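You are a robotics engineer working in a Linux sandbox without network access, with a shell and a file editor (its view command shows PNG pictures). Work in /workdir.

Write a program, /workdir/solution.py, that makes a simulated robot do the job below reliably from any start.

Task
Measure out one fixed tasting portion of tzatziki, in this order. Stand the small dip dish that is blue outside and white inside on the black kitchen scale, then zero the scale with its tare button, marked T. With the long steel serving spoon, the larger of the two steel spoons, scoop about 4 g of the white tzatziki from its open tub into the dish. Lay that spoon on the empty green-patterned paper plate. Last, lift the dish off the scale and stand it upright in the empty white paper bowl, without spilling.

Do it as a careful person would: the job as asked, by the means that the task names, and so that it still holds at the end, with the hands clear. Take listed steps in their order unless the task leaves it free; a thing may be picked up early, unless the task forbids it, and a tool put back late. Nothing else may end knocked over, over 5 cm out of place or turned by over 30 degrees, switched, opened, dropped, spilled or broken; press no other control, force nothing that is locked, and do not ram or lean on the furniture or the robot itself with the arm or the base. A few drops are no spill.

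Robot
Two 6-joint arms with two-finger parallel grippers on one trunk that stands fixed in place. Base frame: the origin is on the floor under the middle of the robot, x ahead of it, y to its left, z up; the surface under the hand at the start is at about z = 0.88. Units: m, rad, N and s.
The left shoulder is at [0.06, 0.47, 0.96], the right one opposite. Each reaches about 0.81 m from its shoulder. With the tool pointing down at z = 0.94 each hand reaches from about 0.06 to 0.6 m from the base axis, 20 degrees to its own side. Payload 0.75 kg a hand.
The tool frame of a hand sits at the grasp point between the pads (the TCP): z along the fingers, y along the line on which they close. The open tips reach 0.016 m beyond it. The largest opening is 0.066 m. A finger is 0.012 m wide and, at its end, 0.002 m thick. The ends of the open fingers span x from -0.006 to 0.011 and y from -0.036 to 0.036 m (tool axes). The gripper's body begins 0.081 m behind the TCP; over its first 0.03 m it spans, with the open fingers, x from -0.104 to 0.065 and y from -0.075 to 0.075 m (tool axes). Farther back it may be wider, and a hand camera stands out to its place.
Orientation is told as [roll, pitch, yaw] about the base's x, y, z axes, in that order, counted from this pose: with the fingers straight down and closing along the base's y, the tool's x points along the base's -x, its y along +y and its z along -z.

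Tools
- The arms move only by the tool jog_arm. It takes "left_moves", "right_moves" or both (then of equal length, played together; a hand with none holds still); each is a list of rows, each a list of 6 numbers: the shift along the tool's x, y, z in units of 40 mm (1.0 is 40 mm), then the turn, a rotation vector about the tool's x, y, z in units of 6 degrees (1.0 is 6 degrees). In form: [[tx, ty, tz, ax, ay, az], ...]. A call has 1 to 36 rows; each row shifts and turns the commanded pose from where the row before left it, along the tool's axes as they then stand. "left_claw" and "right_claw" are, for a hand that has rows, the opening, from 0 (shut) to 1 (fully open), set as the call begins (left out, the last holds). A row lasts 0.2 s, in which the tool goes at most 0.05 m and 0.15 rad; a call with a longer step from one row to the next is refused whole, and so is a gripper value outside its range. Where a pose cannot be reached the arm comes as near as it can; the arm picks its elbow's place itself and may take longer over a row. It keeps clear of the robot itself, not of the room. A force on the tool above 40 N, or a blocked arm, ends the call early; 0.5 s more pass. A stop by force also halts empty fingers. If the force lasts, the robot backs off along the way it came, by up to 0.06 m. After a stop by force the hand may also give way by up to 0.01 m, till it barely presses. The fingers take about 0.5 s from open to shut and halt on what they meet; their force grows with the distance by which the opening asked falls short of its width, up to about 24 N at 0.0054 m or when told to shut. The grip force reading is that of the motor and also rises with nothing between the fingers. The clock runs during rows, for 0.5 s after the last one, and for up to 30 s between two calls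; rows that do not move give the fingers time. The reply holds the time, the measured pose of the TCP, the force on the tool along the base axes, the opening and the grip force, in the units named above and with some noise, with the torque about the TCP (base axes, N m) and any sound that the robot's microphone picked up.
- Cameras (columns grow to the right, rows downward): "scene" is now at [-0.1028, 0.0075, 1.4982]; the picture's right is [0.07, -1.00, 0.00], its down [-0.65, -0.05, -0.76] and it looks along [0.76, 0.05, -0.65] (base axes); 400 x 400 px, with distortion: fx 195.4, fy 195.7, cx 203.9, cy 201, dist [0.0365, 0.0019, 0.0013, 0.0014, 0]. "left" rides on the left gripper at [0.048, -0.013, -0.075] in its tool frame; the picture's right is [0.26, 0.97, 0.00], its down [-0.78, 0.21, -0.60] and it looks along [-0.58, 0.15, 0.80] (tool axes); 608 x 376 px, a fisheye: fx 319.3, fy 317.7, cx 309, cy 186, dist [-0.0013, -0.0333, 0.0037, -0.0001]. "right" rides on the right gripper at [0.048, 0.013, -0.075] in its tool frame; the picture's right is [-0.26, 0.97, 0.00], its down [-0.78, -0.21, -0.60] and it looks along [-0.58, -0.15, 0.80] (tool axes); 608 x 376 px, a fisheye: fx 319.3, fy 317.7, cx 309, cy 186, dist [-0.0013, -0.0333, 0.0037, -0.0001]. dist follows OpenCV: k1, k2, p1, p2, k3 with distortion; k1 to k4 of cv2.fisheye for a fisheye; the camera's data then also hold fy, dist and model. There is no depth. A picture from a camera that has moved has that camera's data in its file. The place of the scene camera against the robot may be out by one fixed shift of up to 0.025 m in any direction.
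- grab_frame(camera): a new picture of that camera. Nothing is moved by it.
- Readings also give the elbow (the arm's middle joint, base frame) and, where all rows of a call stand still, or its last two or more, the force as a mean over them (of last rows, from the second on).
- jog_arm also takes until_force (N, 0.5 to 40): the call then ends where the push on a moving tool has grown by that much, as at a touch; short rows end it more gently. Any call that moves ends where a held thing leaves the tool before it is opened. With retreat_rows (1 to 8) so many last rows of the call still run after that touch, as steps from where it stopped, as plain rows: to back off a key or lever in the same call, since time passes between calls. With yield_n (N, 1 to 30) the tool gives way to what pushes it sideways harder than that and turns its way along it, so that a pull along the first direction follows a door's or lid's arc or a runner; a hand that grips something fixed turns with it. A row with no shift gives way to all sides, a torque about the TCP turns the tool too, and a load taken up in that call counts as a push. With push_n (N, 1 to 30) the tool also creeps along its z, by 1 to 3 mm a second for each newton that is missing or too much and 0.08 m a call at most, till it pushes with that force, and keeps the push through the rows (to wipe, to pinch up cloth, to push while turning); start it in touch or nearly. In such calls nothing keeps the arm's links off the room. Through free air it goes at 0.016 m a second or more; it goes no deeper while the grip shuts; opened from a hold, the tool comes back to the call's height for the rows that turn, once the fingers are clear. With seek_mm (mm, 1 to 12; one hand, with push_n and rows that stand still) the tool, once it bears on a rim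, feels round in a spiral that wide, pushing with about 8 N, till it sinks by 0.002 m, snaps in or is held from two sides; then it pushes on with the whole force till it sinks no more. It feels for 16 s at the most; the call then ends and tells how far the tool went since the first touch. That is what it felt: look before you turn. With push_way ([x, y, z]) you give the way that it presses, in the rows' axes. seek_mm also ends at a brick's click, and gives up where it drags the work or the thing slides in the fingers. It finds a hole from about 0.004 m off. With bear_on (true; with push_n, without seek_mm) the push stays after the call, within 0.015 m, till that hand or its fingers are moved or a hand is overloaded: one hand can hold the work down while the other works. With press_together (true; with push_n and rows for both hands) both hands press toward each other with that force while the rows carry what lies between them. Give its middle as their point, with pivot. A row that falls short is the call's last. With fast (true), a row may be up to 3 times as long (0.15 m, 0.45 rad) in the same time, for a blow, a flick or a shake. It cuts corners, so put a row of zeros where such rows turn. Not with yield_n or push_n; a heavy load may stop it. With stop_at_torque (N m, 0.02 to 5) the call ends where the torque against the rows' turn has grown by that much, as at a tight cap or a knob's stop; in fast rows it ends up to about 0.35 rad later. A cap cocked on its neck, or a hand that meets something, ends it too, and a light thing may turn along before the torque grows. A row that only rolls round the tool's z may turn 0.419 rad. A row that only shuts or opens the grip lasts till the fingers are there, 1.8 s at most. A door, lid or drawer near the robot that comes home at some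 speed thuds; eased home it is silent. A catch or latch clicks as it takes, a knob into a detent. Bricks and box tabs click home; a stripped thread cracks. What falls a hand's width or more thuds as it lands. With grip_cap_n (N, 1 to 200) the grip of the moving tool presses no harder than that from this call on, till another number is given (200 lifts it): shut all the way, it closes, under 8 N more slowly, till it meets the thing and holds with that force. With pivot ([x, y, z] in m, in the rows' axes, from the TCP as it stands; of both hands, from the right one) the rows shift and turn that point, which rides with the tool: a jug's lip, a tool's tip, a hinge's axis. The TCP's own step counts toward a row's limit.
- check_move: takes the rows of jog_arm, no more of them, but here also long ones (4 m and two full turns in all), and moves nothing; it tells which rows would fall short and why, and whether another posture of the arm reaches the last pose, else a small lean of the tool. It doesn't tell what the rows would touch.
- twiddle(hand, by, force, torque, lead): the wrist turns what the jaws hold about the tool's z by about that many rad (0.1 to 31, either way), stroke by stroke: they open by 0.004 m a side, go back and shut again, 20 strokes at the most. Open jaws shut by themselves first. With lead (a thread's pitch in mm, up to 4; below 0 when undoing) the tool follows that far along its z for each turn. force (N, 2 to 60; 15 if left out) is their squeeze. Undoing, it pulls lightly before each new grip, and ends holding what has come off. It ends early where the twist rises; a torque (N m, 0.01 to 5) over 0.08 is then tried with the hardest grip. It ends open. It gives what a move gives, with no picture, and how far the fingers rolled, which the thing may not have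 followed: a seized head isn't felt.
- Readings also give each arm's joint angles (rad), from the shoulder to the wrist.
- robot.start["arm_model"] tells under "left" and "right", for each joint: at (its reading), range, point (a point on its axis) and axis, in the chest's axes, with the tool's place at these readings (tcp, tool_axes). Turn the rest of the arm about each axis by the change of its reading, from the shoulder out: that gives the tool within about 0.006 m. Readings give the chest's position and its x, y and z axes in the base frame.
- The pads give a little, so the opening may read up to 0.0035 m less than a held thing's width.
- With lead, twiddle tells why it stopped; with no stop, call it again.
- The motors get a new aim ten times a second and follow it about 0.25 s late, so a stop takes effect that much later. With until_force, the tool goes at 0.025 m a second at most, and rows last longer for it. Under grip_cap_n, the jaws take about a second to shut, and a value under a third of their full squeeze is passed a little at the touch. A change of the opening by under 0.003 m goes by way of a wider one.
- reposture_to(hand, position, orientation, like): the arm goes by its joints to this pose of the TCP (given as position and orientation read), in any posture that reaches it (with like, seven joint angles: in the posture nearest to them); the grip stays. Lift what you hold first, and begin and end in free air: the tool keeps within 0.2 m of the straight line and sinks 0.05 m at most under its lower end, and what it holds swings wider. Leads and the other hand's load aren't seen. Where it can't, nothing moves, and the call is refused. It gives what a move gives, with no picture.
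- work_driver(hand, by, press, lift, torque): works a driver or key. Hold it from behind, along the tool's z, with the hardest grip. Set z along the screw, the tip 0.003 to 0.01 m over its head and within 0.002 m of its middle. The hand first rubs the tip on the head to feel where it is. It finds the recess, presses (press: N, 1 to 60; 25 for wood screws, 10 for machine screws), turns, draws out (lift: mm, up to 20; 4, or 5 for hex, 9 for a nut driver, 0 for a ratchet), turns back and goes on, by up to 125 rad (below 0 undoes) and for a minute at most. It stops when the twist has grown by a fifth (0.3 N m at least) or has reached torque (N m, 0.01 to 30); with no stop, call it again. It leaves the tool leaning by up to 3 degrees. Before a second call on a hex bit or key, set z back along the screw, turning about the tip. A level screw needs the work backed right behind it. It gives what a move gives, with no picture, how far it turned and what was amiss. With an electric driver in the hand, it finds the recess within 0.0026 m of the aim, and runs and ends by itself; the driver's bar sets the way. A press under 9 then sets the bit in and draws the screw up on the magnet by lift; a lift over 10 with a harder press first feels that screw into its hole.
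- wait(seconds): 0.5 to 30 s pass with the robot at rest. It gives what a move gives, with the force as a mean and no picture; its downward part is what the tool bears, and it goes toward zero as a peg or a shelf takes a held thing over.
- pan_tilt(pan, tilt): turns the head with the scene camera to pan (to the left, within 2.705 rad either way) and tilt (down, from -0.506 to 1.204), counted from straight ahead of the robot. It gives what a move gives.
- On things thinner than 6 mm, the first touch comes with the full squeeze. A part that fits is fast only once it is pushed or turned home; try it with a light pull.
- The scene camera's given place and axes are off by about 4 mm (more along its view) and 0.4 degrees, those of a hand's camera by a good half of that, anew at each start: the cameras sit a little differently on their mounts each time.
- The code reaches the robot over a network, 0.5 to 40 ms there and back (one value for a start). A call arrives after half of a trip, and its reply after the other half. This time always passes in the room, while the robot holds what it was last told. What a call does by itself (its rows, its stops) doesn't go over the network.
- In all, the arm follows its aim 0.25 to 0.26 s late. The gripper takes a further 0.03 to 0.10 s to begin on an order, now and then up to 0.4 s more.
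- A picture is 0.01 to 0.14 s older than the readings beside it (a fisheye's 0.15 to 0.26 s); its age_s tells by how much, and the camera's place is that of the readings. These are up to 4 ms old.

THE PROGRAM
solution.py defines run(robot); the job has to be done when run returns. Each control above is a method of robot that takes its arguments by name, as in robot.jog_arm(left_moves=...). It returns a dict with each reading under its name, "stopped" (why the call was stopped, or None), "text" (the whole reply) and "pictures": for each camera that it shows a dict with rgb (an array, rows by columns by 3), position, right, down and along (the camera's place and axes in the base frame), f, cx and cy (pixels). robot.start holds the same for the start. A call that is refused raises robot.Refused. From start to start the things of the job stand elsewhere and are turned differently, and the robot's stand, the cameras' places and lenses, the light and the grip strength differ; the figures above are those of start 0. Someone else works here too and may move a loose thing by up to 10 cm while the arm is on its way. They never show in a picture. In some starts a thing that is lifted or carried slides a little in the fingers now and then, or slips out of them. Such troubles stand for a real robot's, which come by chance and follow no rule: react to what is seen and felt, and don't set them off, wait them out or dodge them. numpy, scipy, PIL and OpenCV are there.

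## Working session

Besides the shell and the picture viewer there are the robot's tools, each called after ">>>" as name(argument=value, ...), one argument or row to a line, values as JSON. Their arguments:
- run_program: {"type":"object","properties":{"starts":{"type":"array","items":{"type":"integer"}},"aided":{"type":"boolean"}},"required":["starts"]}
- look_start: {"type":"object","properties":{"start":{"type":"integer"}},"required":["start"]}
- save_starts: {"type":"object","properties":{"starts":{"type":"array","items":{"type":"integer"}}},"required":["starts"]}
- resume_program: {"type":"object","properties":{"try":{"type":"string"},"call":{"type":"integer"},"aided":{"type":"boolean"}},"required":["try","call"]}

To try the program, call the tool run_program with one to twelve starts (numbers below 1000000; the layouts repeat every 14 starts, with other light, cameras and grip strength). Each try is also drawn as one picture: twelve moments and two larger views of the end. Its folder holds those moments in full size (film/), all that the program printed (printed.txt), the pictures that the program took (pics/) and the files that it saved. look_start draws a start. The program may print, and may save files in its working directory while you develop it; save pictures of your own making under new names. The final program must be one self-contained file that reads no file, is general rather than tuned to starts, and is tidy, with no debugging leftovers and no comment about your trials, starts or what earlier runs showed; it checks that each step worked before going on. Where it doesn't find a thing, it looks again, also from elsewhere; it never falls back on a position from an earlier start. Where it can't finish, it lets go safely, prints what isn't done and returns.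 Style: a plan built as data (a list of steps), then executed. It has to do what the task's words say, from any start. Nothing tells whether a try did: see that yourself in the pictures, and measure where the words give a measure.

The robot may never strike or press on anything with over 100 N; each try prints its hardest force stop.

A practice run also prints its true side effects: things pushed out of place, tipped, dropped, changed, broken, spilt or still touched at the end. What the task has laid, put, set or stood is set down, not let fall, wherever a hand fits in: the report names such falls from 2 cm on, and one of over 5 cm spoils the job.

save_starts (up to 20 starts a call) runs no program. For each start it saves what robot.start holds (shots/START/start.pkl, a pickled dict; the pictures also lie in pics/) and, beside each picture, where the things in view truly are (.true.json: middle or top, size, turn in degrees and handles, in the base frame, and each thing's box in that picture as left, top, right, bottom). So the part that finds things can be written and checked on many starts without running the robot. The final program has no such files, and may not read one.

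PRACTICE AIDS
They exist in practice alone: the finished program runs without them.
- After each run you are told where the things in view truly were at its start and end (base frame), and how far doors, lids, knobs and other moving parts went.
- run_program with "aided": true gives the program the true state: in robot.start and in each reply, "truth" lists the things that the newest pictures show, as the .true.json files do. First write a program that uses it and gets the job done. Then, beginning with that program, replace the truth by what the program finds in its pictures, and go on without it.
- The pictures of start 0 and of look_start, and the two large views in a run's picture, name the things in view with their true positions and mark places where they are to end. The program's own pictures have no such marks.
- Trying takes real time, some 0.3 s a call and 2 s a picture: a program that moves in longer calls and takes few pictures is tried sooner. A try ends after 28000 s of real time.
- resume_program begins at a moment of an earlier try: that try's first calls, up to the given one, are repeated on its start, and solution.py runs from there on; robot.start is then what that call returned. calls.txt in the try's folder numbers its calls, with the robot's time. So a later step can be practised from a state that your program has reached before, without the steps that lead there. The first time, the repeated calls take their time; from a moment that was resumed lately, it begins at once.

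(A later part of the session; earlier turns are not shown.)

```bash
cd /workdir/dev; sed -n 312,362p src/g_job.py; cat src/d_world.py
```

```text
        world.stand("spoon", place, TABLE, 0.006)
        body.move("left", neck(0.13), grip=PAD, speed=0.08)

    def handle_pinch(self, spoon, dip, back=0.0, rise=0.0):
        yaw = bearing(spoon[:3, 0])
        return pose(about("z", yaw) @ about("y", dip) @ FLAT,
                    carry(spoon, HANDLE_END) + about("z", yaw) @ [-back, -BEST_HOLD, rise])

    def take_spoon(self):
        body, world = self.body, self.world

        def pinch(*how):
            return self.handle_pinch(world.pose("spoon"), *how)

        if world.parent["spoon"]:
            return
        self.locate("spoon")
        for _ in range(3):
            edge = self.table_edge()
            if not self.spoon_overhangs(edge):
                self.draw_spoon_to(edge)
            body.open_wide("left")
            self.close_in("left", "spoon", [lambda: pose(about("y", -10) @ DOWN, world.position("spoon", (-0.05, 0, 0.17))),
                                            lambda: pinch(40, 0.02, 0.14), lambda: pinch(22, 0.045, 0.065)], PAD)
            if self.spoon_overhangs(edge):
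                break
            self.rest()
        else:
            raise Trouble("the spoon's handle doesn't stand out over the table's edge")
        body.set_claw("left", 0.7)
        body.move("left", pinch(22, 0.042, 0.017), grip=PAD, speed=0.06, within=0.003)
        if "spoon" not in body.look("left")[1]:
            raise Trouble("the spoon isn't where it was")
        # The robot keeps the hand off its own deck, so the pads may have to meet above the handle and lift it.
        if all(body.approach("left", [pinch(22) @ pose(position=(0, above, 0))], PAD, 0.04, 0.002) > 0.0035
               for above in (0, 0.005, 0.01, 0.014)):
            raise Trouble("the left hand doesn't get to the spoon's handle")
        body.set_claw("left", 0)
        self.check_grip("left", "spoon")
        self.lifted_from["spoon"] = world.pose("spoon")
        handle = carry(inverse(world.pose("left")), world.position("spoon", HANDLE_END))
        body.move("left", pinch(8, 0, 0.05), grip=PAD, speed=0.04)
        self.note_new_hold(pose(FLAT.T @ about("y", SPOON_SAG), handle * [1, 0, 1]) @ pose(position=-HANDLE_END))

    def note_new_hold(self, spoon):
        self.world.hold("spoon", "left", spoon)
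        self.world.allow_slide("spoon", spread([1.5, 2, 2.5], [0.002, 0.001, 0.002]))
        self.check_grip("left", "spoon")
        self.handle_aside = self.find_handle(BEST_HOLD)
        self.look_at_spoon()



# ---------------------------------------------------------------- where everything is

class World:
    """A Kalman filter over the things' poses, the cameras' mounts and the errors of the joint readings."""

    JOINT_BIAS = np.radians([1.6, 1.3, 1.5, 2.6, 2.6, 2.8])
    JOINT_PLAY = np.radians([0.3, 0.4, 0.45, 0.6, 0.6, 0.6])
    RESTING = spread([0.2, 0.2, 0], [0, 0, 0.0005])
    SLIDE = {"dish": spread(4, 0.004), "spoon": spread([0.6, 2.5, 2.5], [0.002, 0.0005, 0.001])}

    def __init__(self, start):
        self.chains = {hand: Chain(start["arm_model"][hand], start["chest position"]) for hand in HANDS}
        self.errors = {f"{hand} {kind}": np.zeros(6) for hand in HANDS for kind in ("bias", "play")}
        names = [*self.errors, *SHAPES, "scene camera", "left camera", "right camera"]
        self.block = {name: slice(6 * i, 6 * i + 6) for i, name in enumerate(names)}
        self.covariance = np.zeros((6 * len(names), 6 * len(names)))
        self.parent, self.local, self.joints, self.opening = {}, {}, {}, {}
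        self.read(start)
        self.set_scene_camera(start["pictures"]["scene"])
        for hand in HANDS:
            self.forget(f"{hand} bias", self.JOINT_BIAS)
            self.forget(f"{hand} play", self.JOINT_PLAY)
            mount = inverse(self.pose(hand)) @ self.given_pose(start["pictures"][hand])
            self.place(f"{hand} camera", mount, spread(0.3, 0.002), hand)
            self.place(f"{hand} fingers", np.eye(4), spread(0.05, 0.0002), hand)

    @staticmethod
    def given_pose(data):
        return pose_of_axes([data["right"], data["down"], data["along"]], data["position"])

    def set_scene_camera(self, data):
        self.place("scene camera", self.given_pose(data), spread(0.4, 0.011))

    def forget(self, name, deviations):
        block = self.block[name]
        self.covariance[block], self.covariance[:, block] = 0, 0
        self.loosen(name, deviations)

    def loosen(self, name, deviations):
        self.covariance[self.block[name], self.block[name]] += np.diag(deviations ** 2)

    def place(self, name, frame, deviations, parent=None):
        self.parent[name], self.local[name] = parent, frame
        self.forget(name, deviations)

    def stand(self, name, frame, height, within):
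        """Notes that a thing rests upright near this pose, at the given height."""
        yaw = 0 if name in ROUND else 1.5 * within / 0.003
        self.place(name, pose(about("z", bearing(frame[:3, 0])), [*frame[:2, 3], height]),
                   self.RESTING + spread([0, 0, yaw], [within, within, 0]))

    def hold(self, name, hand, frame):
        """Notes that a thing has this pose in a hand's tool."""
        self.place(name, frame, np.zeros(6), hand)

    def allow_slide(self, name, deviations):
        """Allows that a held thing has turned about the pinch and slid in it."""
        lever = np.eye(6)
        lever[3:, :3] = np.cross(np.eye(3), self.local[name][:3, 3]).T
        self.covariance[self.block[name], self.block[name]] += lever @ np.diag(deviations ** 2) @ lever.T

    def read(self, reply):
        """Takes in new readings; the play of an arm's joints is the less known the farther it has moved."""
        for hand in HANDS:
            joints = np.array(reply[f"{hand}_joint angles"])[self.chains[hand].used]
            travel = np.linalg.norm(joints - self.joints.get(hand, joints))
            if travel > 0.003:
                keep, name = np.exp(-travel / 1.2), f"{hand} play"
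                self.errors[name] *= keep
                self.covariance[self.block[name]] *= keep
                self.covariance[:, self.block[name]] *= keep
                self.loosen(name, self.JOINT_PLAY * np.sqrt(1 - keep ** 2))
            self.joints[hand], self.opening[hand] = joints, reply[f"{hand}_width"]

    def joint_error(self, hand):
        return self.errors[f"{hand} bias"] + self.errors[f"{hand} play"]

    def links(self, hand):
        return self.chains[hand].forward(self.joints[hand] + self.joint_error(hand))

    def pose(self, name):
        if name in HANDS:
            return self.links(name)[0]
        return self.pose(self.parent[name]) @ self.local[name] if name else np.eye(4)

    def position(self, name, point=(0, 0, 0)):
        return carry(self.pose(name), point)

    def motion(self, name, point):
        """The twist of a frame at a point, per unit of each error in the filter."""
        slope = np.zeros((6, len(self.covariance)))
        if name in HANDS:
            _, points, axes = self.links(name)
            for kind in ("bias", "play"):
                slope[:, self.block[f"{name} {kind}"]] = np.hstack([axes, np.cross(axes, point - points)]).T
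        elif name:
            slope = self.motion(self.parent[name], point)
            axes = self.pose(self.parent[name])[:3, :3].T
            slope[:, self.block[name]] = np.block([[axes, np.cross(axes, point - self.position(name))],
                                                   [0 * axes, axes]]).T
        return slope

    def relative(self, name, base):
        """A frame's pose in another one, and its twist there per unit of each error."""
        origin, back = self.position(name), inverse(self.pose(base))
        slope = np.kron(np.eye(2), back[:3, :3]) @ (self.motion(name, origin) - self.motion(base, origin))
        return back @ self.pose(name), slope

    def equations(self, sightings, camera):
        slopes, misfits = [], []
        for sighting in sightings:
            frame, slope = self.relative(sighting.name, camera)
            slopes.append(sighting.weights @ slope)
            misfits.append(sighting.misfit + sighting.weights @ twist_between(sighting.frame, frame))
        slopes = np.vstack(slopes)
        return slopes, np.concatenate(misfits), slopes @ self.covariance @ slopes.T + np.eye(len(slopes))

    def agreeing(self, sightings, camera):
        """Those of the sightings that fit best with each other and with what is known."""
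        if not sightings:
            return []
        _, misfit, scatter = self.equations(sightings, camera)

        def merit(chosen):
            rows = np.repeat(chosen, 6)
            surprise = misfit[rows] @ np.linalg.solve(scatter[rows][:, rows], misfit[rows])
            return sum(30 * s.support for s in itertools.compress(sightings, chosen)) - surprise

        return list(itertools.compress(sightings, max(itertools.product((False, True), repeat=len(sightings)), key=merit)))

    def fuse(self, sightings, camera):
        if not sightings:
            return
        total = np.zeros(len(self.covariance))
        for _ in range(3):
            slope, misfit, scatter = self.equations(sightings, camera)
            gain = np.linalg.solve(scatter, slope @ self.covariance).T
            step = gain @ (slope @ total - misfit) - total
            total += step
            for name in self.errors:
                self.errors[name] += step[self.block[name]]
            for name in self.local:
                self.local[name] = nudged(self.local[name], step[self.block[name]])
        self.covariance -= gain @ slope @ self.covariance
        self.covariance = (self.covariance + self.covariance.T) / 2

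    def picture(self, data, view):
        """The picture, with the parts marked that the robot itself covers."""
        picture, back = Picture(data), inverse(self.pose(f"{view} camera"))
        for hand in HANDS:
            if hand == view:
                picture.cover_fingers(hand, self.opening[hand])
                continue
            tool, points, _ = self.links(hand)
            links = [(points[1], points[2], 0.04), (points[2], points[4], 0.035), (points[4], points[5], 0.04),
                     (*carry(tool, [(0, -0.05, -0.095), (0, 0.05, -0.095)]), 0.033)]
            for y in (-self.opening[hand] / 2, self.opening[hand] / 2):
                links.append((*carry(tool, [(0, y + np.copysign(0.01, y), -0.06), (0, y, 0.005)]), 0.013))
            for start, end, radius in links:
                picture.cover_link(carry(back, start), carry(back, end), radius)
        return picture

    def sight(self, picture, name, camera):
        frame, slope = self.relative(name, camera)
        if picture.in_view(name, frame) > 0.3:
            sighting = picture.find(name, frame, slope @ self.covariance @ slope.T)
            if sighting.support > 0.55:
                return sighting
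        return None

    def notice_slide(self, picture, name, camera):
        """Allows for a slide of a held thing if its outline is then met clearly better."""
        steady, covariance = self.sight(picture, name, camera), self.covariance.copy()
        self.allow_slide(name, self.SLIDE[name])
        slid = self.sight(picture, name, camera)
        if not slid or slid.support < max(0.68, steady.support + 0.08 if steady else 0):
            self.covariance = covariance

    def observe(self, picture, view, names):
        """Takes in a picture; gives the sightings of those things that are where they were expected."""
        camera, found = f"{view} camera", {}
        names = [name for name in names if name in self.local and not (self.parent[name] and view == "scene")]
        for name in names:
            if self.parent[name] == view:
                self.notice_slide(picture, name, camera)
        for _ in range(2):
            sightings = [self.sight(picture, name, camera) for name in names if name not in found]
            agreeing = self.agreeing([s for s in sightings if s], camera)
            self.fuse(agreeing, camera)
            found.update({s.name: s for s in agreeing})
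            if not agreeing:
                break
        return found

    def observe_fingers(self, picture, hand):
        """Corrects a hand camera's mount by the open fingers' tips; tells whether they showed clearly."""
        name, camera = f"{hand} fingers", f"{hand} camera"
        frame, slope = self.relative(name, camera)
        sighting = Picture(picture.data).find(name, frame, slope @ self.covariance @ slope.T)
        clear = self.agreeing([sighting], camera) if sighting.support > 0.85 else []
        self.fuse(clear, camera)
        return bool(clear)

    def search(self, picture, view, name, middle, reach, height=TABLE):
        """Looks for a resting thing anywhere within reach (x, y) of middle and notes it; tells whether it shows."""
        camera = f"{view} camera"
        eye, back = self.position(camera), inverse(self.pose(camera))
        middle = np.array([*middle[:2], height])
        step = 3 * np.linalg.norm(middle - eye) / picture.data["f"]
        step = max(step, np.sqrt(reach[0] * reach[1]) / 55)
        shifts = np.array(list(itertools.product(*(np.arange(-r, r, step) for r in reach), [0])))
        if name in ROUND:
            yaws = np.radians(bearing((middle + shifts - eye).T) - bearing(middle - eye))
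        else:
            turns = np.arange(-np.pi, np.pi, max(step, 0.009) / 0.09)
            yaws, shifts = np.repeat(turns, len(shifts)), np.tile(shifts, (len(turns), 1))
        twists = np.c_[yaws[:, None] * back[:3, 2], shifts @ back[:3, :3].T]
        slack = 1.2 * step * picture.data["f"] / np.linalg.norm(middle - eye)
        scores = picture.scores(name, back @ pose(position=middle), twists, slack, dark_ground=True)
        before = dict(self.local), dict(self.parent), self.covariance.copy()
        candidates, tries = [], 0
        for _ in range(150):
            best = np.argmax(scores)
            if scores[best] < 0.4 or tries == 8:
                break
            frame = pose(turn(yaws[best] * UP), middle + shifts[best])
            scores[(np.abs(shifts - shifts[best]).max(1) < 1.5 * step) & (np.cos(yaws - yaws[best]) > 0.95)] = 0
            if picture.in_view(name, back @ frame) > 0.6 and picture.resembles(name, back @ frame):
                tries += 1
                self.stand(name, frame, height, step)
                sighting = self.sight(picture, name, camera)
                if sighting and picture.resembles(name, sighting.frame):
                    candidates.append(sighting)
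        self.local, self.parent, self.covariance = before
        best = max(candidates, key=lambda s: s.support, default=None)
        if best is None or best.support < LEAST_SUPPORT[name]:
            return False
        self.stand(name, self.pose(camera) @ best.frame, height, 0.03)
        self.fuse([best], camera)
        return True
```

```bash
cd /workdir/dev; cat src/b_shapes.py src/c_picture.py src/e_display.py
```

```text
# ---------------------------------------------------------------- what the things look like
# Sizes are in mm, from the middle of a thing's foot; x runs away from its user.

BRIGHT, DARK, SHINY = 1, -1, 0


def rings(*radii_and_heights, at=(0, 0)):
    angles = np.linspace(0, 2 * np.pi, 96, endpoint=False)
    return np.vstack([np.c_[at[0] + r * np.cos(angles), at[1] + r * np.sin(angles), np.full(96, z)]
                      for r, z in radii_and_heights]) / 1000


def slab(middle, half_x, half_y, corner, *heights):
    return np.vstack([rings(*[(corner, z) for z in heights],
                            at=(middle + i * (half_x - corner), j * (half_y - corner)))
                      for i in (-1, 1) for j in (-1, 1)])


def resampled(line, lengths, count):
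    """Evenly spaced points of a polyline, and its direction at them."""
    along = np.r_[0, np.cumsum(lengths)]
    at = np.linspace(0, along[-1], count + 1)
    marks = np.stack([np.interp(at, along, column) for column in line.T], 1)
    middles = np.stack([np.interp((at[1:] + at[:-1]) / 2, along, column) for column in line.T], 1)
    return middles, np.diff(marks, axis=0)


class Solid:
    """A convex part: its outline is the hull of a cloud of points."""

    def __init__(self, tone, count, cloud):
        self.tone, self.count, self.cloud = tone, count, cloud

    def outline(self, eye):
        ahead = unit(self.cloud.mean(0) - eye)
        right = unit(np.cross(ahead, [0.01, 0.02, 1]))
        seen = (self.cloud - eye) @ np.array([right, np.cross(ahead, right), ahead]).T
        flat = seen[:, :2] / np.maximum(seen[:, 2:], 0.005)
        ring = cv2.convexHull(np.float32(flat * 1000), returnPoints=False).ravel()
        ring = np.r_[ring, ring[0]]
        points, ways = resampled(self.cloud[ring], np.linalg.norm(np.diff(flat[ring], axis=0), axis=1), self.count)
        return points, unit(np.cross(ways, points - eye))


class Edge:
    """A part's edge, given as a polyline with the part on its left as seen from above."""

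    def __init__(self, tone, count, line):
        self.tone, self.count, self.line = tone, count, np.array(line) / 1000

    def outline(self, eye):
        points, ways = resampled(self.line, np.linalg.norm(np.diff(self.line, axis=0), axis=1), self.count)
        return points, unit(np.cross(ways, eye - points))


def spoon_bowl():
    x, y, _ = rings(*[(1000 * share, 0) for share in (1, 0.85, 0.6, 0.3)]).T
    return np.c_[93.7 + 39.3 * x, 28.4 * y * (1 - 0.06 * x), 1.8 + 1.4 * x + 16.2 * np.hypot(x, y) ** 1.65] / 1000


def spoon_handle():
    side = np.array([(-134.3, 2, 1.4), (-131.3, 6.4, 1.4), (-125, 8.1, 1.4), (-110, 8, 1.3), (-90, 8, 2), (-60, 7.2, 6.5),
                     (-30, 5.8, 11.6), (0, 4.6, 16.1), (30, 3.8, 20.3), (50, 5, 19.5)])
    return np.vstack([side[::-1], side * [1, -1, 1]])


def handle_rim():
    """The rounded end of the spoon's handle, in metres."""
    arc = np.radians(np.linspace(60, -70, 16))
    return np.c_[-125.3 - 9 * np.cos(arc), 8 * np.sin(arc), 0 * arc + 2] / 1000


def finger_edges(hand):
    far = np.array([(19.1, 34.8, -20), (8.1, 33.1, 16.9), (-2, 33, 16.5), (-9.6, 33, -20)])
    near = np.array([(20.6, 35, -20), (9, 32.8, 15.5), (-2, 33, 16.7), (-5.2, 33, -20)])
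    one, other = (far, near) if hand == "left" else (near, far)
    return [Edge(DARK, 40, one), Edge(DARK, 40, other[::-1] * [1, -1, 1])]


SHAPES = {
    "plate": [Solid(BRIGHT, 120, rings((128.8, 20)))],
    "bowl": [Solid(BRIGHT, 100, rings((90.2, 38.9), (86.7, 42.2), (58, 0)))],
    "tub": [Solid(BRIGHT, 80, rings((55.2, 66.8), (55.2, 63.5), (47.1, 0.9)))],
    "dish": [Solid(BRIGHT, 80, rings((41.4, 29.8)))],
    "scale": [Solid(DARK, 70, slab(0, 109.9, 84, 18, 6.9, 16.3)), Solid(BRIGHT, 40, slab(-85.6, 12.2, 30.2, 0.3, 17.7))],
    "spoon": [Solid(SHINY, 36, spoon_bowl()), Edge(SHINY, 70, spoon_handle())],
    "left fingers": finger_edges("left"),
    "right fingers": finger_edges("right"),
}
THINGS = ("plate", "bowl", "tub", "dish", "scale", "spoon")
ROUND = ("plate", "bowl", "tub", "dish")
LEAST_SUPPORT = {"plate": 0.8, "bowl": 0.8, "tub": 0.7, "dish": 0.8, "scale": 0.6, "spoon": 0.6}    # of the outline


def pale(r, g, b):
    return np.minimum(r, b) > 0.3


def black(r, g, b):
    return g < -0.15


def plain(r, g, b):
    return (np.abs(g) < 0.2) & (np.abs(r - b) < 0.15)


def steel(r, g, b):
    return (g > 0.15) & (np.abs(r - b) < 0.35)


# For each thing: a place on it (None: around it), its colour against the ground, and the least share of that colour.
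COLOURS = {
    "plate": [(rings((30, 2), (70, 2)), pale, 0.7)],
    "bowl": [(rings((84, 41)), pale, 0.7), (rings((45, 2)), pale, 0.6)],
    "tub": [(rings((20, 44), (40, 44), (35, 10)), pale, 0.7)],
    "dish": [(rings((15, 28), (33, 28)), pale, 0.6)],
    "scale": [(slab(18, 65, 65, 50, 18), black, 0.4)],
    "spoon": [(None, plain, 0.55), (spoon_handle() * [1, 0.6, 1] / 1000, steel, 0.25), (spoon_bowl(), steel, 0.25)],
}

# Pixels that a hand's own fingers cover in the left camera, shut and open.
FINGER_COVER = np.array([
    [[(311, 117), (195, 164), (110, 150), (55, 376), (290, 376), (305, 150)],
     [(311, 117), (452, 218), (535, 235), (600, 376), (305, 376), (305, 150)]],
    [[(206, 94), (50, 139), (-20, 150), (-60, 376), (98, 376), (203, 124)],
     [(409, 142), (560, 241), (620, 262), (680, 376), (426, 376), (398, 166)]]])
FULL_OPENING = 0.066


def outline(name, frame):
    """Points, outward normals and tones of a thing's outline, in its own axes; frame is its pose in the camera."""
    parts = [part.outline(inverse(frame)[:3, 3]) for part in SHAPES[name]]
    tones = np.concatenate([np.full(part.count, part.tone) for part in SHAPES[name]])
    return np.vstack([p[0] for p in parts]), np.vstack([p[1] for p in parts]), tones


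# ---------------------------------------------------------------- finding outlines in a picture

class Sighting:
    """A thing's pose in a camera; misfit + weights @ (twist from that pose) is white noise."""

    def __init__(self, name, frame, weights, misfit, support):
        self.name, self.frame, self.weights, self.misfit, self.support = name, frame, weights, misfit, support


class Picture:
    DIRECTIONS = 12

    def __init__(self, data):
        self.data = data
        self.rgb = cv2.GaussianBlur(np.float32(data["rgb"]), (0, 0), 0.6)
        self.white = self.rgb.min(2)
        self.height, self.width = self.white.shape
        self.free = np.zeros(self.white.shape, np.uint8)
        radius = 330 if data["model"] == "fisheye" else 1000
        cv2.circle(self.free, (round(data["cx"]), round(data["cy"])), radius, 1, -1)
        cv2.rectangle(self.free, (0, 0), (self.width - 1, self.height - 1), 0, 5)
        level = np.log(cv2.GaussianBlur(self.white, (0, 0), 0.6) + 15)
        self.slope = np.dstack([cv2.Sobel(level, cv2.CV_32F, 1 - i, i, scale=1 / 8) for i in (0, 1)])
        self.distances = None
        self.random = np.random.default_rng(0)

    def pixels(self, points):
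        """Where points given in the camera's axes show."""
        x, y, z = np.moveaxis(points, -1, 0)
        k = self.data["dist"]
        if self.data["model"] == "fisheye":
            radius = np.hypot(x, y) + 1e-9
            angle = np.arctan2(radius, z)
            s = np.minimum(angle * angle, 2)
            gain = angle * (1 + s * (k[0] + s * (k[1] + s * (k[2] + s * k[3])))) / radius
            x, y = x * gain, y * gain
        else:
            x, y = x / np.maximum(z, 0.05), y / np.maximum(z, 0.05)
            s = x * x + y * y
            gain = 1 + s * (k[0] + s * (k[1] + s * k[4]))
            x, y = (x * gain + 2 * k[2] * x * y + k[3] * (s + 2 * x * x),
                    y * gain + 2 * k[3] * x * y + k[2] * (s + 2 * y * y))
        return np.stack([self.data["f"] * x + self.data["cx"], self.data["fy"] * y + self.data["cy"]], -1)

    def cells(self, pixels):
        return (np.clip(pixels[..., 1] + 0.5, 0, self.height - 1).astype(int),
                np.clip(pixels[..., 0] + 0.5, 0, self.width - 1).astype(int))

    @staticmethod
    def sample(image, pixels):
        grid = np.float32(pixels).reshape(len(pixels), -1, 2)
        values = cv2.remap(image, grid, None, cv2.INTER_LINEAR, borderMode=cv2.BORDER_REPLICATE)
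        return values.reshape(pixels.shape[:-1] + image.shape[2:])

    def cover_fingers(self, hand, opening):
        shut, wide = FINGER_COVER
        for corners in shut + (wide - shut) * opening / FULL_OPENING:
            if hand == "right":
                corners[:, 0] = 2 * self.data["cx"] - corners[:, 0]
            cv2.fillPoly(self.free, [np.int32(corners)], 0)
            cv2.polylines(self.free, [np.int32(corners)], True, 0, 14)

    def cover_link(self, start, end, radius):
        for point in np.linspace(start, end, 12):
            distance = np.linalg.norm(point)
            if point[2] > 0.3 * distance > 0.3 * radius:
                middle = np.int32(self.pixels(point)).tolist()
                cv2.circle(self.free, middle, int(self.data["f"] * radius / distance), 0, -1)

    def in_view(self, name, frame):
        """The share of a thing's outline that the camera can see."""
        return self.free[self.cells(self.pixels(carry(frame, outline(name, frame)[0])))].mean()

    def edge_distances(self):
        """For each direction, the distance to the nearest edge that darkens that way; then the same for either way."""
        if self.distances is None:
            gx, gy = np.moveaxis(np.int16(self.slope * 1000), -1, 0)
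            edges = cv2.Canny(gx.copy(), gy.copy(), 30, 50, L2gradient=True) > 0
            rows, columns = np.nonzero(edges)
            angles = np.arctan2(-1.0 * gy[edges], -1.0 * gx[edges])
            maps = []
            for direction in np.arange(self.DIRECTIONS) * 2 * np.pi / self.DIRECTIONS:
                chosen = np.cos(angles - direction) > 0.88
                blank = np.ones(edges.shape, np.uint8)
                blank[rows[chosen], columns[chosen]] = 0
                maps.append(cv2.distanceTransform(blank, cv2.DIST_L2, 3))
            maps = np.array(maps)
            self.distances = np.vstack([maps, np.minimum(maps, np.roll(maps, self.DIRECTIONS // 2, 0))])
        return self.distances

    def scores(self, name, frame, twists, slack, dark_ground=False):
        """How well the outline meets edges within slack pixels, for each twist of the frame."""
        points, normals, tones = (part[::3] for part in outline(name, frame))
        part_ends = -(np.cumsum([-part.count for part in SHAPES[name]]) // 3)
        arms = np.float32(np.vstack([points, points + 3e-4 * normals]) @ frame[:3, :3].T)
        result = []
        for batch in np.array_split(np.float32(twists), 1 + len(twists) // 4000):
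            angle = np.linalg.norm(batch[:, None, :3], axis=2, keepdims=True) + 1e-9
            axis = batch[:, None, :3] / angle
            swung = np.cross(axis, arms)
            moved = arms + np.sin(angle) * swung + (1 - np.cos(angle)) * np.cross(axis, swung)
            on, off = np.split(self.pixels(moved + batch[:, None, 3:] + np.float32(frame[:3, 3])), 2, axis=1)
            way = np.arctan2(off[..., 1] - on[..., 1], off[..., 0] - on[..., 0]) + np.pi * (tones == DARK)
            layer = np.rint(way * self.DIRECTIONS / (2 * np.pi)).astype(int) % self.DIRECTIONS
            cells = self.cells(on)
            near = self.edge_distances()[(layer + self.DIRECTIONS * (tones == SHINY) * (not dark_ground), *cells)]
            met = np.where(self.free[cells], np.maximum(0, 1 - (near / slack) ** 2), 0.3)
            result.append(np.mean([part.mean(1) for part in np.split(met, part_ends[:-1], axis=1)], axis=0))
        return np.concatenate(result)

    def slopes(self, frame, points):
        """Pixels moved per unit of twist, for each point."""
        base = self.pixels(carry(frame, points))
        return np.stack([self.pixels(carry(nudged(frame, step), points)) - base for step in 1e-5 * np.eye(6)], -1) / 1e-5

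    def edges_near(self, name, frame, reach):
        """The outline's points, their slopes across it, their offsets to an edge, and which are seen and matched."""
        points, normals, tones = outline(name, frame)
        at = self.pixels(carry(frame, points))
        across = unit(self.pixels(carry(frame, points + 1e-4 * normals)) - at)
        steps = np.arange(-reach - 1.5, reach + 1.51, 0.5)
        values = self.sample(self.white, at[:, None] + across[:, None] * steps[:, None])
        fall = values[:, :-4] - values[:, 4:]
        fall = np.where(tones[:, None] == SHINY, np.abs(fall), fall * tones[:, None])
        peaks = (fall[:, 1:-1] >= fall[:, :-2]) & (fall[:, 1:-1] > fall[:, 2:])
        best = np.argmax(fall[:, 1:-1] * peaks * np.exp(-(steps[3:-3] / reach) ** 2), 1)
        each = np.arange(len(at))
        before, top, after = (fall[each, best + i] for i in range(3))
        offsets = steps[best + 3] + 0.25 * np.clip((after - before) / (2 * top - before - after + 1e-6), -1, 1)
        slope = self.sample(self.slope, at + across * offsets[:, None])
        square_on = np.abs(np.sum(slope * across, 1)) > np.maximum(0.025, 0.85 * np.linalg.norm(slope, axis=1))
        seen = self.free[self.cells(at)] > 0
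        matched = seen & square_on & peaks[each, best] & (top > 0)
        return np.einsum("ni,nik->nk", across, self.slopes(frame, points)), offsets, tones, seen, matched

    def fit(self, name, expected, root, guess):
        """Snaps the outline onto edges, from guess; root maps white noise to twists around the expected pose."""
        blur = np.hypot(0.35, 0.0003 * self.data["f"] / np.linalg.norm(expected[:3, 3]))
        for reach in (4, 3, 3, 2, 2):
            frame = nudged(expected, root @ guess)
            slopes, offsets, tones, seen, matched = self.edges_near(name, frame, reach * max(1, blur))
            noise = blur * np.where(tones == SHINY, 1.6, 1)
            weights = matched / noise / np.sqrt(1 + (offsets / noise / reach) ** 2) / np.sqrt(len(tones) / 20)
            rows = np.c_[0.3 * tones, slopes, -offsets] * weights[:, None]
            reduced = np.linalg.qr(np.vstack([rows, np.eye(8)[0]]), mode="r")[1:7, 1:]
            gain = reduced[:, :6] @ root
            guess = guess - np.linalg.solve(gain.T @ gain + np.eye(6), gain.T @ reduced[:, 6] + guess)
        support = np.sum(matched & (np.abs(offsets) < 2.5 * noise)) / max(seen.sum(), 0.4 * len(seen))
        return Sighting(name, frame, reduced[:, :6], reduced[:, 6], support)

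    def find(self, name, expected, covariance):
        """The best match of a thing's outline within the given uncertainty around its expected pose."""
        root = np.linalg.cholesky(covariance + 1e-12 * np.eye(6))
        points = outline(name, expected)[0]
        moves = self.slopes(expected, points).reshape(-1, 6) @ root / np.sqrt(len(points))
        _, sizes, ways = np.linalg.svd(moves, full_matrices=False)
        guesses = self.random.normal(size=(int(np.clip(8 * sizes[0] * sizes[1], 600, 5000)), 6)) * 1.3
        for slack in (10, 6, 3.5, 2):
            if slack < max(4, sizes[0]):
                merit = self.scores(name, expected, guesses @ root.T, slack) - 0.004 * np.sum(guesses ** 2, 1)
                kept = guesses[np.argsort(-merit)[:25]]
                scatter = self.random.normal(size=(600, 6)) * np.minimum(0.5, 0.35 * slack / sizes) @ ways
                guesses = np.vstack([kept, np.repeat(kept, 24, 0) + scatter])
        return self.fit(name, expected, root, kept[0])

    def gleams(self, curves):
        """For each curve, how much brighter it is than both its sides."""
        at = self.pixels(curves)
        across = 4 * unit(np.gradient(at, axis=1))[..., ::-1] * [1, -1]
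        on, *sides = (np.log(self.sample(self.white, at + side * across) + 15) for side in (0, 1, -1))
        return np.clip(on - np.maximum(*sides), -0.2, 0.6).mean(1)

    def colours(self, frame, points):
        pixels = self.pixels(carry(frame, points))
        seen = self.free[self.cells(pixels)] > 0
        return self.sample(self.rgb, pixels)[seen] + 10 if seen.any() else np.full((1, 3), np.nan)

    def resembles(self, name, frame):
        """Whether the colours within and around an outline are those of the named thing."""
        points, normals, _ = outline(name, frame)
        margin = max(0.008, 4 * np.linalg.norm(frame[:3, 3]) / self.data["f"])
        around = self.colours(frame, points + margin * normals)
        ground = np.median(around, axis=0)
        for place, test, share in COLOURS[name]:
            shades = np.log((around if place is None else self.colours(frame, place)) / ground)
            if not np.mean(test(*shades.T)) >= share:
                return False
        return True


# ---------------------------------------------------------------- the scale's display

GLYPHS = {  # strokes, in thirds of a mm from the top middle of a character's place
    "0": [[(0, 10), (6, 12), (10, 20), (11, 29), (10, 38), (6, 46), (0, 48), (-6, 46), (-10, 38), (-11, 29),
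           (-10, 20), (-6, 12), (0, 10)]],
    "1": [[(-9, 17), (1, 10), (1, 47)], [(-10, 48), (12, 48)]],
    "2": [[(-10, 18), (-7, 12), (0, 10), (7, 12), (10, 19), (7, 27), (-7, 39), (-11, 48), (12, 48)]],
    "3": [[(-10, 17), (-7, 12), (0, 10), (7, 12), (10, 19), (6, 26), (-2, 28), (7, 30), (11, 38), (7, 46), (0, 48),
           (-8, 46), (-11, 41)]],
    "4": [[(7, 48), (7, 10), (4, 10), (-13, 38), (14, 38)]],
    "5": [[(10, 10), (-8, 10), (-9, 28), (1, 24), (8, 27), (11, 36), (8, 45), (0, 48), (-8, 46), (-11, 41)]],
    "6": [[(9, 15), (6, 11), (0, 10), (-7, 14), (-10, 28), (-8, 43), (0, 48), (8, 44), (11, 36), (8, 27), (1, 25),
           (-9, 30)]],
    "7": [[(-12, 10), (11, 10), (11, 13), (2, 27), (-2, 38), (-3, 48)]],
    "8": [[(0, 28), (-7, 26), (-10, 19), (-7, 12), (0, 10), (7, 12), (10, 19), (7, 26), (0, 28), (-8, 31), (-11, 38),
           (-8, 46), (0, 48), (8, 46), (11, 38), (8, 31), (0, 28)]],
    "9": [[(-9, 43), (-6, 47), (0, 48), (7, 44), (10, 30), (8, 15), (0, 10), (-8, 14), (-11, 22), (-8, 31), (-1, 33),
           (9, 28)]],
    "g": [[(11, 21), (11, 52), (8, 60), (0, 62), (-9, 58)],
          [(10, 27), (0, 20), (-8, 23), (-12, 34), (-8, 45), (0, 48), (10, 41)]],
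}


def ink(levels, blur):
    levels = cv2.GaussianBlur(np.float32(levels), (0, 0), blur)
    return cv2.resize(levels - cv2.GaussianBlur(levels, (0, 0), 10), None, fx=0.5, fy=0.5)


def lettering(grams):
    page, digits = np.full((72, 180), 255, np.uint8), str(grams)
    left = 78 - 17.5 * len(digits)
    for i, character in enumerate(digits + "g"):
        strokes = [np.int32(2 * (np.array(stroke) + (left + 35 * i + 20 * (character == "g"), 0)))
                   for stroke in GLYPHS[character]]
        cv2.polylines(page, strokes, False, 0, 7, cv2.LINE_AA, 1)
    return ink(page, 2.5)[2:-2, 7:-7]


def read_display(picture, frame):
    """The grams shown by the scale that has this pose in the camera, or None if they aren't clear."""
    across, upward = np.meshgrid(np.linspace(30, -30, 180), np.linspace(12, -12, 72))
    pixels = picture.pixels(carry(frame, np.dstack([upward - 85.6, across, 0 * across + 17.7]) / 1000))
    if picture.free[picture.cells(pixels[:, 20:-20])].mean() < 0.9:
        return None
    levels = picture.sample(np.float32(picture.data["rgb"]).mean(2), pixels)
    shown = np.pad(ink(levels[3:-3, 6:-6], 1), ((4, 4), (0, 0)))
    matches = [cv2.matchTemplate(shown, lettering(grams), cv2.TM_CCOEFF_NORMED).max() for grams in range(100)]
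    second, best = np.argsort(matches)[-2:]
    picture.note = levels, best, matches[best], second, matches[second]
    return int(best) if matches[best] > 0.75 and matches[best] - matches[second] > 0.008 else None
```

```bash
cd /workdir/dev; cat mk.py zdev.py; cat s.sh d.sh p.sh; cat h2.py h4.py; cat x5_body.py; ls; ls ..
```

```text
import sys,glob,base64,py_compile
# usage: mk.py [final] [resume=RUN:CALL] [first=N] [last=N] [exp=file] [quiet]
a=dict((x.split('=')+[1])[:2] for x in sys.argv[1:])
s=''.join(open(f).read() for f in sorted(glob.glob('/workdir/dev/src/[a-y]_*.py')))
if 'final' in a: s=''.join(l for l in s.splitlines(True) if 'picture.note' not in l)
else:
    s+=open('/workdir/dev/zdev.py').read()
    if 'resume' in a:
        r,c=a['resume'].split(':'); s+='RESUME=%r\n'%base64.b64encode(open(f'/workdir/runs/{r}/state_{c}.pkl','rb').read())
    for k in('first','last'):
        if k in a: s+=f'{k.upper()}={a[k]}\n'
    if 'dry' in a: s+='DRY=True\n'
    if 'quiet' in a: s+='VERBOSE=False\n'
    if 'exp' in a: s+=open('/workdir/dev/'+a['exp']).read()+'\nEXPERIMENT=experiment\n'
open('/workdir/solution.py','w').write(s); py_compile.compile('/workdir/solution.py',doraise=True)

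# ======== dev wrapper
import time as _time, pickle, base64
_T0=_time.time()
import base64, traceback, sys
np.set_printoptions(precision=1,suppress=True,linewidth=200)
_NAMES={'plate':'paper plate','bowl':'paper bowl','tub':'tzatziki tub','dish':'dip dish','scale':'kitchen scale','spoon':'serving spoon'}
LOG=[]; SEEN={}
def _true(n,t):
    c=np.array(t['centre']); yaw=t['yaw']+(90 if n=='scale' else 0)
    if n=='spoon':
        R=about('z',yaw)@about('y',t.get('tilt',0)); return pose(R,c-R@[0,0,.0105])
    return pose(about('z',yaw),[c[0],c[1],c[2]-.015 if n=='dish' else TABLE])
class Spy:
    def __init__(s,robot,calls=0): s.robot=robot; s.start=robot.start; s.Refused=robot.Refused; s.calls=calls; s.truth={}; s.time=robot.start.get('time',0); s.last=robot.start
    def __getattr__(s,name):
        def f(**k):
            r=getattr(s.robot,name)(**k); s.calls+=1
            if 'time' in r: s.time=r['time']
            if 'left_width' in r: s.last=r
            if name=='grab_frame':
                s.truth={t['name']:t for t in r.get('truth') or []}
                for n in('paper plate','paper bowl','tzatziki tub','kitchen scale','dip dish','serving spoon'):
                    if n in s.truth:
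                        c=np.array(s.truth[n]['centre']); o=SEEN.get(n); SEEN[n]=c
                        if o is not None and np.abs(o-c).max()>.004 and max(o[2],c[2])<{'dip dish':.9,'serving spoon':.895}.get(n,1): print('  !!MOVED',n,o*1000,(c-o)*1000,s.truth[n].get('yaw'))
            if r.get('stopped'): print('  STOPPED',s.calls,r['stopped'])
            return r
        return f
def _state(w): return pickle.dumps({k:v for k,v in w.__dict__.items() if k!='chains'})
_look=Body.look
def look(self,view,names=THINGS):
    before=_state(self.world); pic,seen=_look(self,view,names); w=self.world; spy=self.robot; out=[]
    for n in names:
        if n not in w.local: continue
        v=pic.in_view(n,w.relative(n,view+' camera')[0])
        if n not in seen and v<.3: continue
        s=f'{n}:{seen[n].support:.2f}' if n in seen else f'[{n} {v:.1f}]'
        t=spy.truth.get(_NAMES[n]); ts=spy.truth.get('kitchen scale') or getattr(self,'_ts',None); self._ts=ts
        if t and ts and n in('dish','spoon') :
            off=(w.position('scale')-_true('scale',ts)[:3,3]); T=_true(n,t)
            if n=='spoon':
                e=twist_between(T@SPOON_TIP,w.pose(n)@SPOON_TIP); s+=f'(tip{(e[3:]-off)*1000} yaw{np.degrees(e[2]):.1f} pitch{-np.degrees(np.arcsin(w.pose(n)[2,0])):.1f}/{t.get("tilt",0)})'
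            else: s+=f'({(w.position(n)-T[:3,3]-off)*1000} tilt{np.degrees(np.arccos(min(1,w.pose(n)[2,2]))):.0f}/{t.get("tilt",0)})'
        out.append(s)
    print(f'  L{len(LOG)} c{spy.calls} t{spy.time:.0f} {view}',' '.join(out))
    LOG.append(dict(view=view,data=dict(pic.data),before=before,after=_state(w),truth=spy.truth,seen=list(seen),call=spy.calls,time=spy.time))
    return pic,seen
Body.look=look
_move=Body.move
def move(self,hand,*goals,grip=np.eye(4),**k):
    c=self.robot.calls; _move(self,hand,*goals,grip=grip,**k); m=twist_between(goals[-1],self.world.pose(hand)@grip); r=self.robot.last
    if VERBOSE: print(f'    m c{self.robot.calls} {hand} n{self.robot.calls-c} to{goals[-1][:3,3]*1000} miss{m[3:]*1000}{np.degrees(m[:3])} w{self.world.opening[hand]*1000:.1f} F{r[hand+"_wrist_force"]}')
Body.move=move
_play=Body.play
def play(self,hand,rows,**k):
    aim=self.aim[hand]
    try:
        _play(self,hand,rows,**k)
        if LAGS: print('      lag',self.robot.calls,hand,twist_between(aim,self.world.chains[hand].forward(self.world.joints[hand])[0])*[57,57,57,1e3,1e3,1e3],np.degrees(self.lag[hand]),'F',self.robot.last[hand+'_wrist_force'],[t for t in self.robot.last['text'].split('\n') if ':' not in t[:22]][:3])
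    except Trouble:
        w=self.world; print('  FELL aim',aim[:3,3]*1000,'miss',twist_between(aim,w.chains[hand].forward(w.joints[hand])[0])*[57,57,57,1e3,1e3,1e3],'q',np.degrees(w.joints[hand]),'aimed',(lambda q:q is not None and np.degrees(q))(w.chains[hand].solve(aim,w.joints[hand])),self.robot.last['text'][:400].replace('\n',' | ')); raise
Body.play=play
_ns=World.notice_slide
def ns(self,picture,name,camera):
    c=self.covariance.trace(); _ns(self,picture,name,camera)
    if self.covariance.trace()>c: print('  SLIDE',name,camera)
World.notice_slide=ns
_search=World.search
def search(self,picture,view,name,*a):
    old=self.position(name) if name in self.local else np.zeros(3); r=_search(self,picture,view,name,*a)
    print('  SEARCH',view,name,r and (self.position(name)*1000,(self.position(name)-old)*1000 if old.any() else ''))
    if LOG: LOG[-1]['after']=_state(self); LOG[-1]['seen']+=[name] if r else []
    return r
World.search=search
_rd=read_display
def read_display(p,f):
    p.note=None; r=_rd(p,f); LOG[-1]['display']=p.note; print('  display',r,p.note and '(%d %.2f, %d %.2f)'%p.note[1:]); return r
def checkpoint(job,tag):
    b=job.body; st=dict(tag=tag,calls=b.robot.calls,world=_state(job.world),chains={h:c.__dict__ for h,c in job.world.chains.items()},
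        body={k:v for k,v in b.__dict__.items() if k not in('robot','world')},job={k:v for k,v in job.__dict__.items() if k not in('body','world')})
    pickle.dump(st,open(f'state_{b.robot.calls}.pkl','wb')); print('## checkpoint',tag,'call',b.robot.calls,'t',b.robot.time,'real %.0f'%(_time.time()-_T0))
def restore(robot,st):
    job=Job.__new__(Job); b=Body.__new__(Body); w=World.__new__(World)
    w.__dict__.update(pickle.loads(st['world'])); w.chains={}
    for h,d in st['chains'].items(): w.chains[h]=Chain.__new__(Chain); w.chains[h].__dict__.update(d)
    b.__dict__.update(st['body']); b.world=w; b.robot=Spy(robot,st['calls']); job.__dict__.update(st['job']); job.body=b; job.world=w
    return job
def _wrap(name):
    f=getattr(Job,name)
    def g(job,*a,**k):
        checkpoint(job,name); return f(job,*a,**k)
    setattr(Job,name,g); return f,g
_sub=dict(_wrap(n) for n in ['survey','move_dish','tare','measure_out','take_spoon','draw_spoon_to','scoop','drain','pour','empty_spoon','lay_spoon','set_spoon_down','set_dish_down'] if hasattr(Job,n))
PLAN=[(p[0],_sub.get(p[1],p[1]),*p[2:]) for p in PLAN]
def dry_measure(job,wanted):
    checkpoint(job,'measure'); job.take_spoon(); job.locate('tub'); job.watch_display()
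    yaw=job.go_over("tub",(28,LEVEL),.034,.08); job.move_tip(job.tip_over("tub",yaw,28,.034,.056),speed=.03,within=.004); job.look_at_spoon()
    job.move_tip(job.tip_over("tub",yaw,23,.03,.08),speed=.03)
    yaw=job.go_over("dish",(LEVEL,38),.012,.072); st=job.steepest('dish',yaw,48); print('  DISH yaw',yaw,'steepest',st)
    for p in (26,st):
        lo,hi=(job.tip_over("dish",yaw,p-b,.012,.068) for b in (7,0)); job.move_tip(lo,speed=.05); job.move_tip(hi,hi,hi,lo,speed=.11); job.glance()
    job.move_tip(job.tip_over("dish",yaw,LEVEL,.02,.08)); job.spoon_laden=True; job.weigh()
DRY=False; LAGS=False; PADDING=True
_run=run; VERBOSE=True; RESUME=None; FIRST=0; LAST=99; EXPERIMENT=None
def run(robot):
    global PLAN,Job
    full=PLAN; real=Job
    try:
        if DRY: PLAN=[(p[0],dry_measure,4) if 'scoop' in p[0] else p for p in PLAN]
        PLAN=PLAN[FIRST:LAST]
        if RESUME:
            job=restore(robot,pickle.loads(base64.b64decode(RESUME)))
            if EXPERIMENT: return EXPERIMENT(job)
            init=Job.__init__; Job.__init__=lambda s,r: s.__dict__.update(job.__dict__)
            _run(job.body.robot)
        elif EXPERIMENT: EXPERIMENT(Job(Spy(robot)))
        else: _run(Spy(robot))
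    except Exception: traceback.print_exc(file=sys.stdout)
    finally:
        PLAN=full; pickle.dump(LOG,open('log.pkl','wb')); print('END real %.0f'%(_time.time()-_T0)); print('.'*2500 if PADDING else '')
_fh=Job.find_handle
def find_handle(job,expected):
    r=_fh(job,expected); w=job.world; b=job.body; t=b.robot.truth.get('serving spoon'); ts=getattr(b,'_ts',None); s=''
    if t and ts:
        S=pose(FLAT)@inverse(w.pose('left'))@shifted(_true('spoon',t),w.position('scale')-_true('scale',ts)[:3,3]); s='true %.0f yaw %.0f'%(carry(S,HANDLE_END)[1]*1000-3,bearing(S[:3,0]))
    print('  handle %.1f w%.1f'%(r*1000,w.opening['left']*1000),s); return r
Job.find_handle=find_handle
_wrap('put_spoon_back')
_wrap('regrip_spoon')
#!/bin/bash
# s.sh RUNPREFIX : short digest of a batch
for d in $(ls -d /workdir/runs/$1_start* | sort -t t -k3 -n); do echo "=== $(basename $d) $(grep -E '^END' $d/printed.txt)"; grep -E "Trying|Not done|!!MOVED|SLIDE|STOPPED|Error|DISH|${2:-zzzz}" $d/printed.txt | sed -E 's/ +/ /g; s/\[ /[/g' | cut -c1-170 | head -${3:-14}; done
#!/bin/bash
# d.sh RUNPREFIX : dosing digest
for d in $(ls -d /workdir/runs/$1_start* | sort -t t -k3 -n); do echo "$(basename $d): $(awk '/checkpoint (scoop|drain|pour|empty_spoon|lay_spoon|put_spoon_back|regrip_spoon)/{printf "%s@%s ",substr($3,1,5),$5} /^  display/{printf "%s ",$2} /^  handle/{if(h==""||($2-h)>1.9||(h-$2)>1.9){printf "(h%s) ",$2; h=$2}} /^Trying|^Not done|Error/{printf "<%s> ",substr($0,1,130)} /^END/{printf "%ss",$3}' $d/printed.txt)"; done
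#!/bin/bash
# p.sh RUN [from-pattern]
grep -v '^\.\.\.' /workdir/runs/$1/printed.txt | sed -E 's/ +/ /g; s/\[ /[/g; s/ \]/]/g' | awk -v p="${2:-.}" '$0~p{f=1} f' | sed -E "s/ F\[.*//; s/dish:[0-9.]+\([^)]*\)/dish/" | cut -c1-230
from off import *
import re
D=[]
def _true(n,t):
    c=np.array(t['centre']); yaw=t['yaw']+(90 if n=='scale' else 0)
    if n=='spoon':
        R=about('z',yaw)@about('y',t.get('tilt',0)); return pose(R,c-R@[0,0,.0105])
    return pose(about('z',yaw),[c[0],c[1],TABLE])
for d in sorted(glob.glob('/workdir/runs/063_start*')+glob.glob('/workdir/runs/061_start*')+glob.glob('/workdir/runs/055_start*')):
    L=pickle.load(open(d+'/log.pkl','rb')); w=World(load(int(d.split('start')[1])%14))
    for h,c in pickle.load(open(sorted(glob.glob(d+'/state_*.pkl'))[0],'rb'))['chains'].items(): w.chains[h].__dict__.update(c)
    last=None; ts=None; ng=0
    for line in open(d+'/printed.txt'):
        m=re.match(r'  L(\d+) ',line)
        if m: last=int(m[1]); ts=L[last]['truth'].get('kitchen scale') or ts
        if 'checkpoint regrip' in line: ng+=1
        if line.startswith('  handle'):
            r=L[last]; t=r['truth'].get('serving spoon'); w.__dict__.update(pickle.loads(r['before']))
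            if not t or w.opening['left']<.0007: continue
            S=inverse(w.pose('left'))@shifted(_true('spoon',t),w.position('scale')-_true('scale',ts)[:3,3])
            data=dict(r['data'])
            D.append(dict(run=d[14:],i=last,t=r['time'],est=float(line.split()[1]),true=(carry(S,HANDLE_END)-PAD[:3,3])*1000,yaw=bearing(FLAT@S[:3,0]),cam=w.local['left camera'],data=data,w=w.opening['left'],ng=ng))
pickle.dump(D,open('/tmp/handles.pkl','wb')); print(len(D))
for run in sorted({d['run'] for d in D}):
    if run[:3]=='055': continue
    E=[d for d in D if d['run']==run]
    print(run,' '.join('[%d: x%+.0f z%+.0f]'%(g,np.mean([d['true'][0]-d['est'] for d in E if d['ng']==g]),np.mean([d['true'][2] for d in E if d['ng']==g])) for g in sorted({d['ng'] for d in E})))
from off import *
from multiprocessing import Pool
D=pickle.load(open('/tmp/handles.pkl','rb'))
asides=np.arange(-0.016,0.022,0.0005); lifts=np.arange(-.001,.0036,.0002)
def tmpl():
    arc=np.radians(np.linspace(90,-70,20)); e=np.c_[np.linspace(-95,-124,24),np.full(24,8),np.full(24,2)]
    return np.vstack([e,np.c_[-125.3-9*np.cos(arc),8*np.sin(arc),0*arc+2]])/1000
T=tmpl()
def per_point(pic,curves):
    at=pic.pixels(curves); across=4*unit(np.gradient(at,axis=1))[...,::-1]*[1,-1]
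    on,*sides=(np.log(pic.sample(pic.white,at+s*across)+15) for s in (0,1,-1)); return np.clip(on-np.maximum(*sides),-.2,.6)
def f(k):
    d=D[k]; pic=Picture(d['data']); back=inverse(d['cam']); rims=np.array([carry(pinched_spoon(a),T) for a in asides])
    return np.float16([per_point(pic,carry(back,rims+(0,l,0))) for l in lifts])
if __name__=='__main__':
    with Pool(8) as p: G=np.array(p.map(f,range(len(D)),20))
    np.save('/tmp/G.npy',G); print(G.shape)
    # mean per-point response at the best rim match, by offset class
    est=np.array([d['est'] for d in D]); R=G[...,28:].astype(np.float32).mean(-1)
    for lo,hi in((-12,-5),(-5,-1),(-1,3),(3,12)):
        ks=[k for k in range(len(D)) if lo<=est[k]<hi]; out=[]; ls=[]
        for k in ks:
            a=np.argmin(abs(asides*1000-est[k])); l=R[k,:,a].argmax(); out.append(G[k,l,a]); ls.append(lifts[l])
        print(lo,hi,len(ks),'lift %.1f+-%.1f'%(np.mean(ls)*1e3,np.std(ls)*1e3),np.int32(100*np.mean(np.float32(out),0)))
VAR={'A':(3,7,.75),'B':(1,12,.75),'C':(3,12,.4)}
def experiment(job):
    global VERBOSE
    VERBOSE=False
    w,b=job.world,job.body; n=start_no(job)
    kind={1:'A',2:'B',5:'C',8:'A',9:'B',12:'C',13:'A',14:'B',18:'C',11:'A',10:'B',3:'C'}[n]; hold,back,stride=VAR[kind]
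    for step in PLAN[:3]: job.attempt(*step)
    job.attempt('take',Job.take_spoon); job.locate('tub'); job.watch_display()
    S=dict(pulses=0,grams=0,depth=.029)
    def pour(target):
        yaw=job.go_over('dish',(LEVEL,38),.012,.072); steep=job.steepest('dish',yaw,48); shown=S['grams']; log=''
        while shown<target and job.hold_is_sure() and job.tipped is not None and S['pulses']<46:
            low,high=(job.tip_over('dish',yaw,min(job.tipped,steep)-k,.012,.068) for k in (back,0))
            job.move_tip(*[high]*hold,low); g1=job.glance(); S['pulses']+=1
            log+=' %.1f:%s'%(job.tipped,g1)
            if g1 is not None and g1>shown: b.wait(1); g2=job.glance(); log+='/%s'%g2
            shown=max(shown,g1 or 0)
            if shown<target:
                job.tipped+=stride if shown>0 else 1.2
                if job.tipped>steep+3: job.tipped=None
                if job.follow_slide(): job.look_at_spoon(); log+=' slid'
        job.move_tip(job.tip_over('dish',yaw,LEVEL,.02,.08),speed=.06)
        job.go_over('tub',(LEVEL,35),.025,.085); b.wait(1); g=job.weigh()
        print('X',n,kind,'from',S['grams'],log,'=>',g); S['grams']=g
    def body(job):
        while S['pulses']<46 and _time.time()-_T0<3000:
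            if job.tipped is None:
                job.scoop(S['depth']); S['depth']-=.002; job.drain(24); job.tipped=22.5; print('X scoop'); pour(S['grams']+3)
            else: pour(S['grams']+1)
    job.attempt('dose',body)
    for step in PLAN[4:6]: job.attempt(*step)
d.sh
e1.py
e10.py
e11.py
e12.py
e2.py
e3.py
e4.py
e5.py
e6.py
e7.py
e8.py
e9.py
ed.py
fit.py
geo.py
h1.py
h2.py
h3.py
h4.py
ih.py
kin.py
lib0.py
lib1.py
m.sh
mk.py
mk.sh
mk2.sh
off.py
p.sh
pics.py
pp.py
r1.py
r2.py
r3.py
s.sh
sheet.py
show.py
sn.py
src
src_old1
src_old2
t1.pkl
t1.py
t2.pkl
t2.py
t3.py
t4.py
t_tub.py
u1.py
u2.py
u3.py
u4.py
u5.py
u6.py
u7.py
u8.py
u9.py
v.py
w1.py
w2.py
w3.py
w4.py
w5.py
w6.py
w7.py
w8.py
w9.py
x1.py
x2.py
x2_body.py
x3.py
x3_body.py
x4.py
x5.py
x5_body.py
x_grip.py
xl.py
zdev.py
zoom.py
__pycache__
dev
pics
runs
shots
solution.py
start0
view
```

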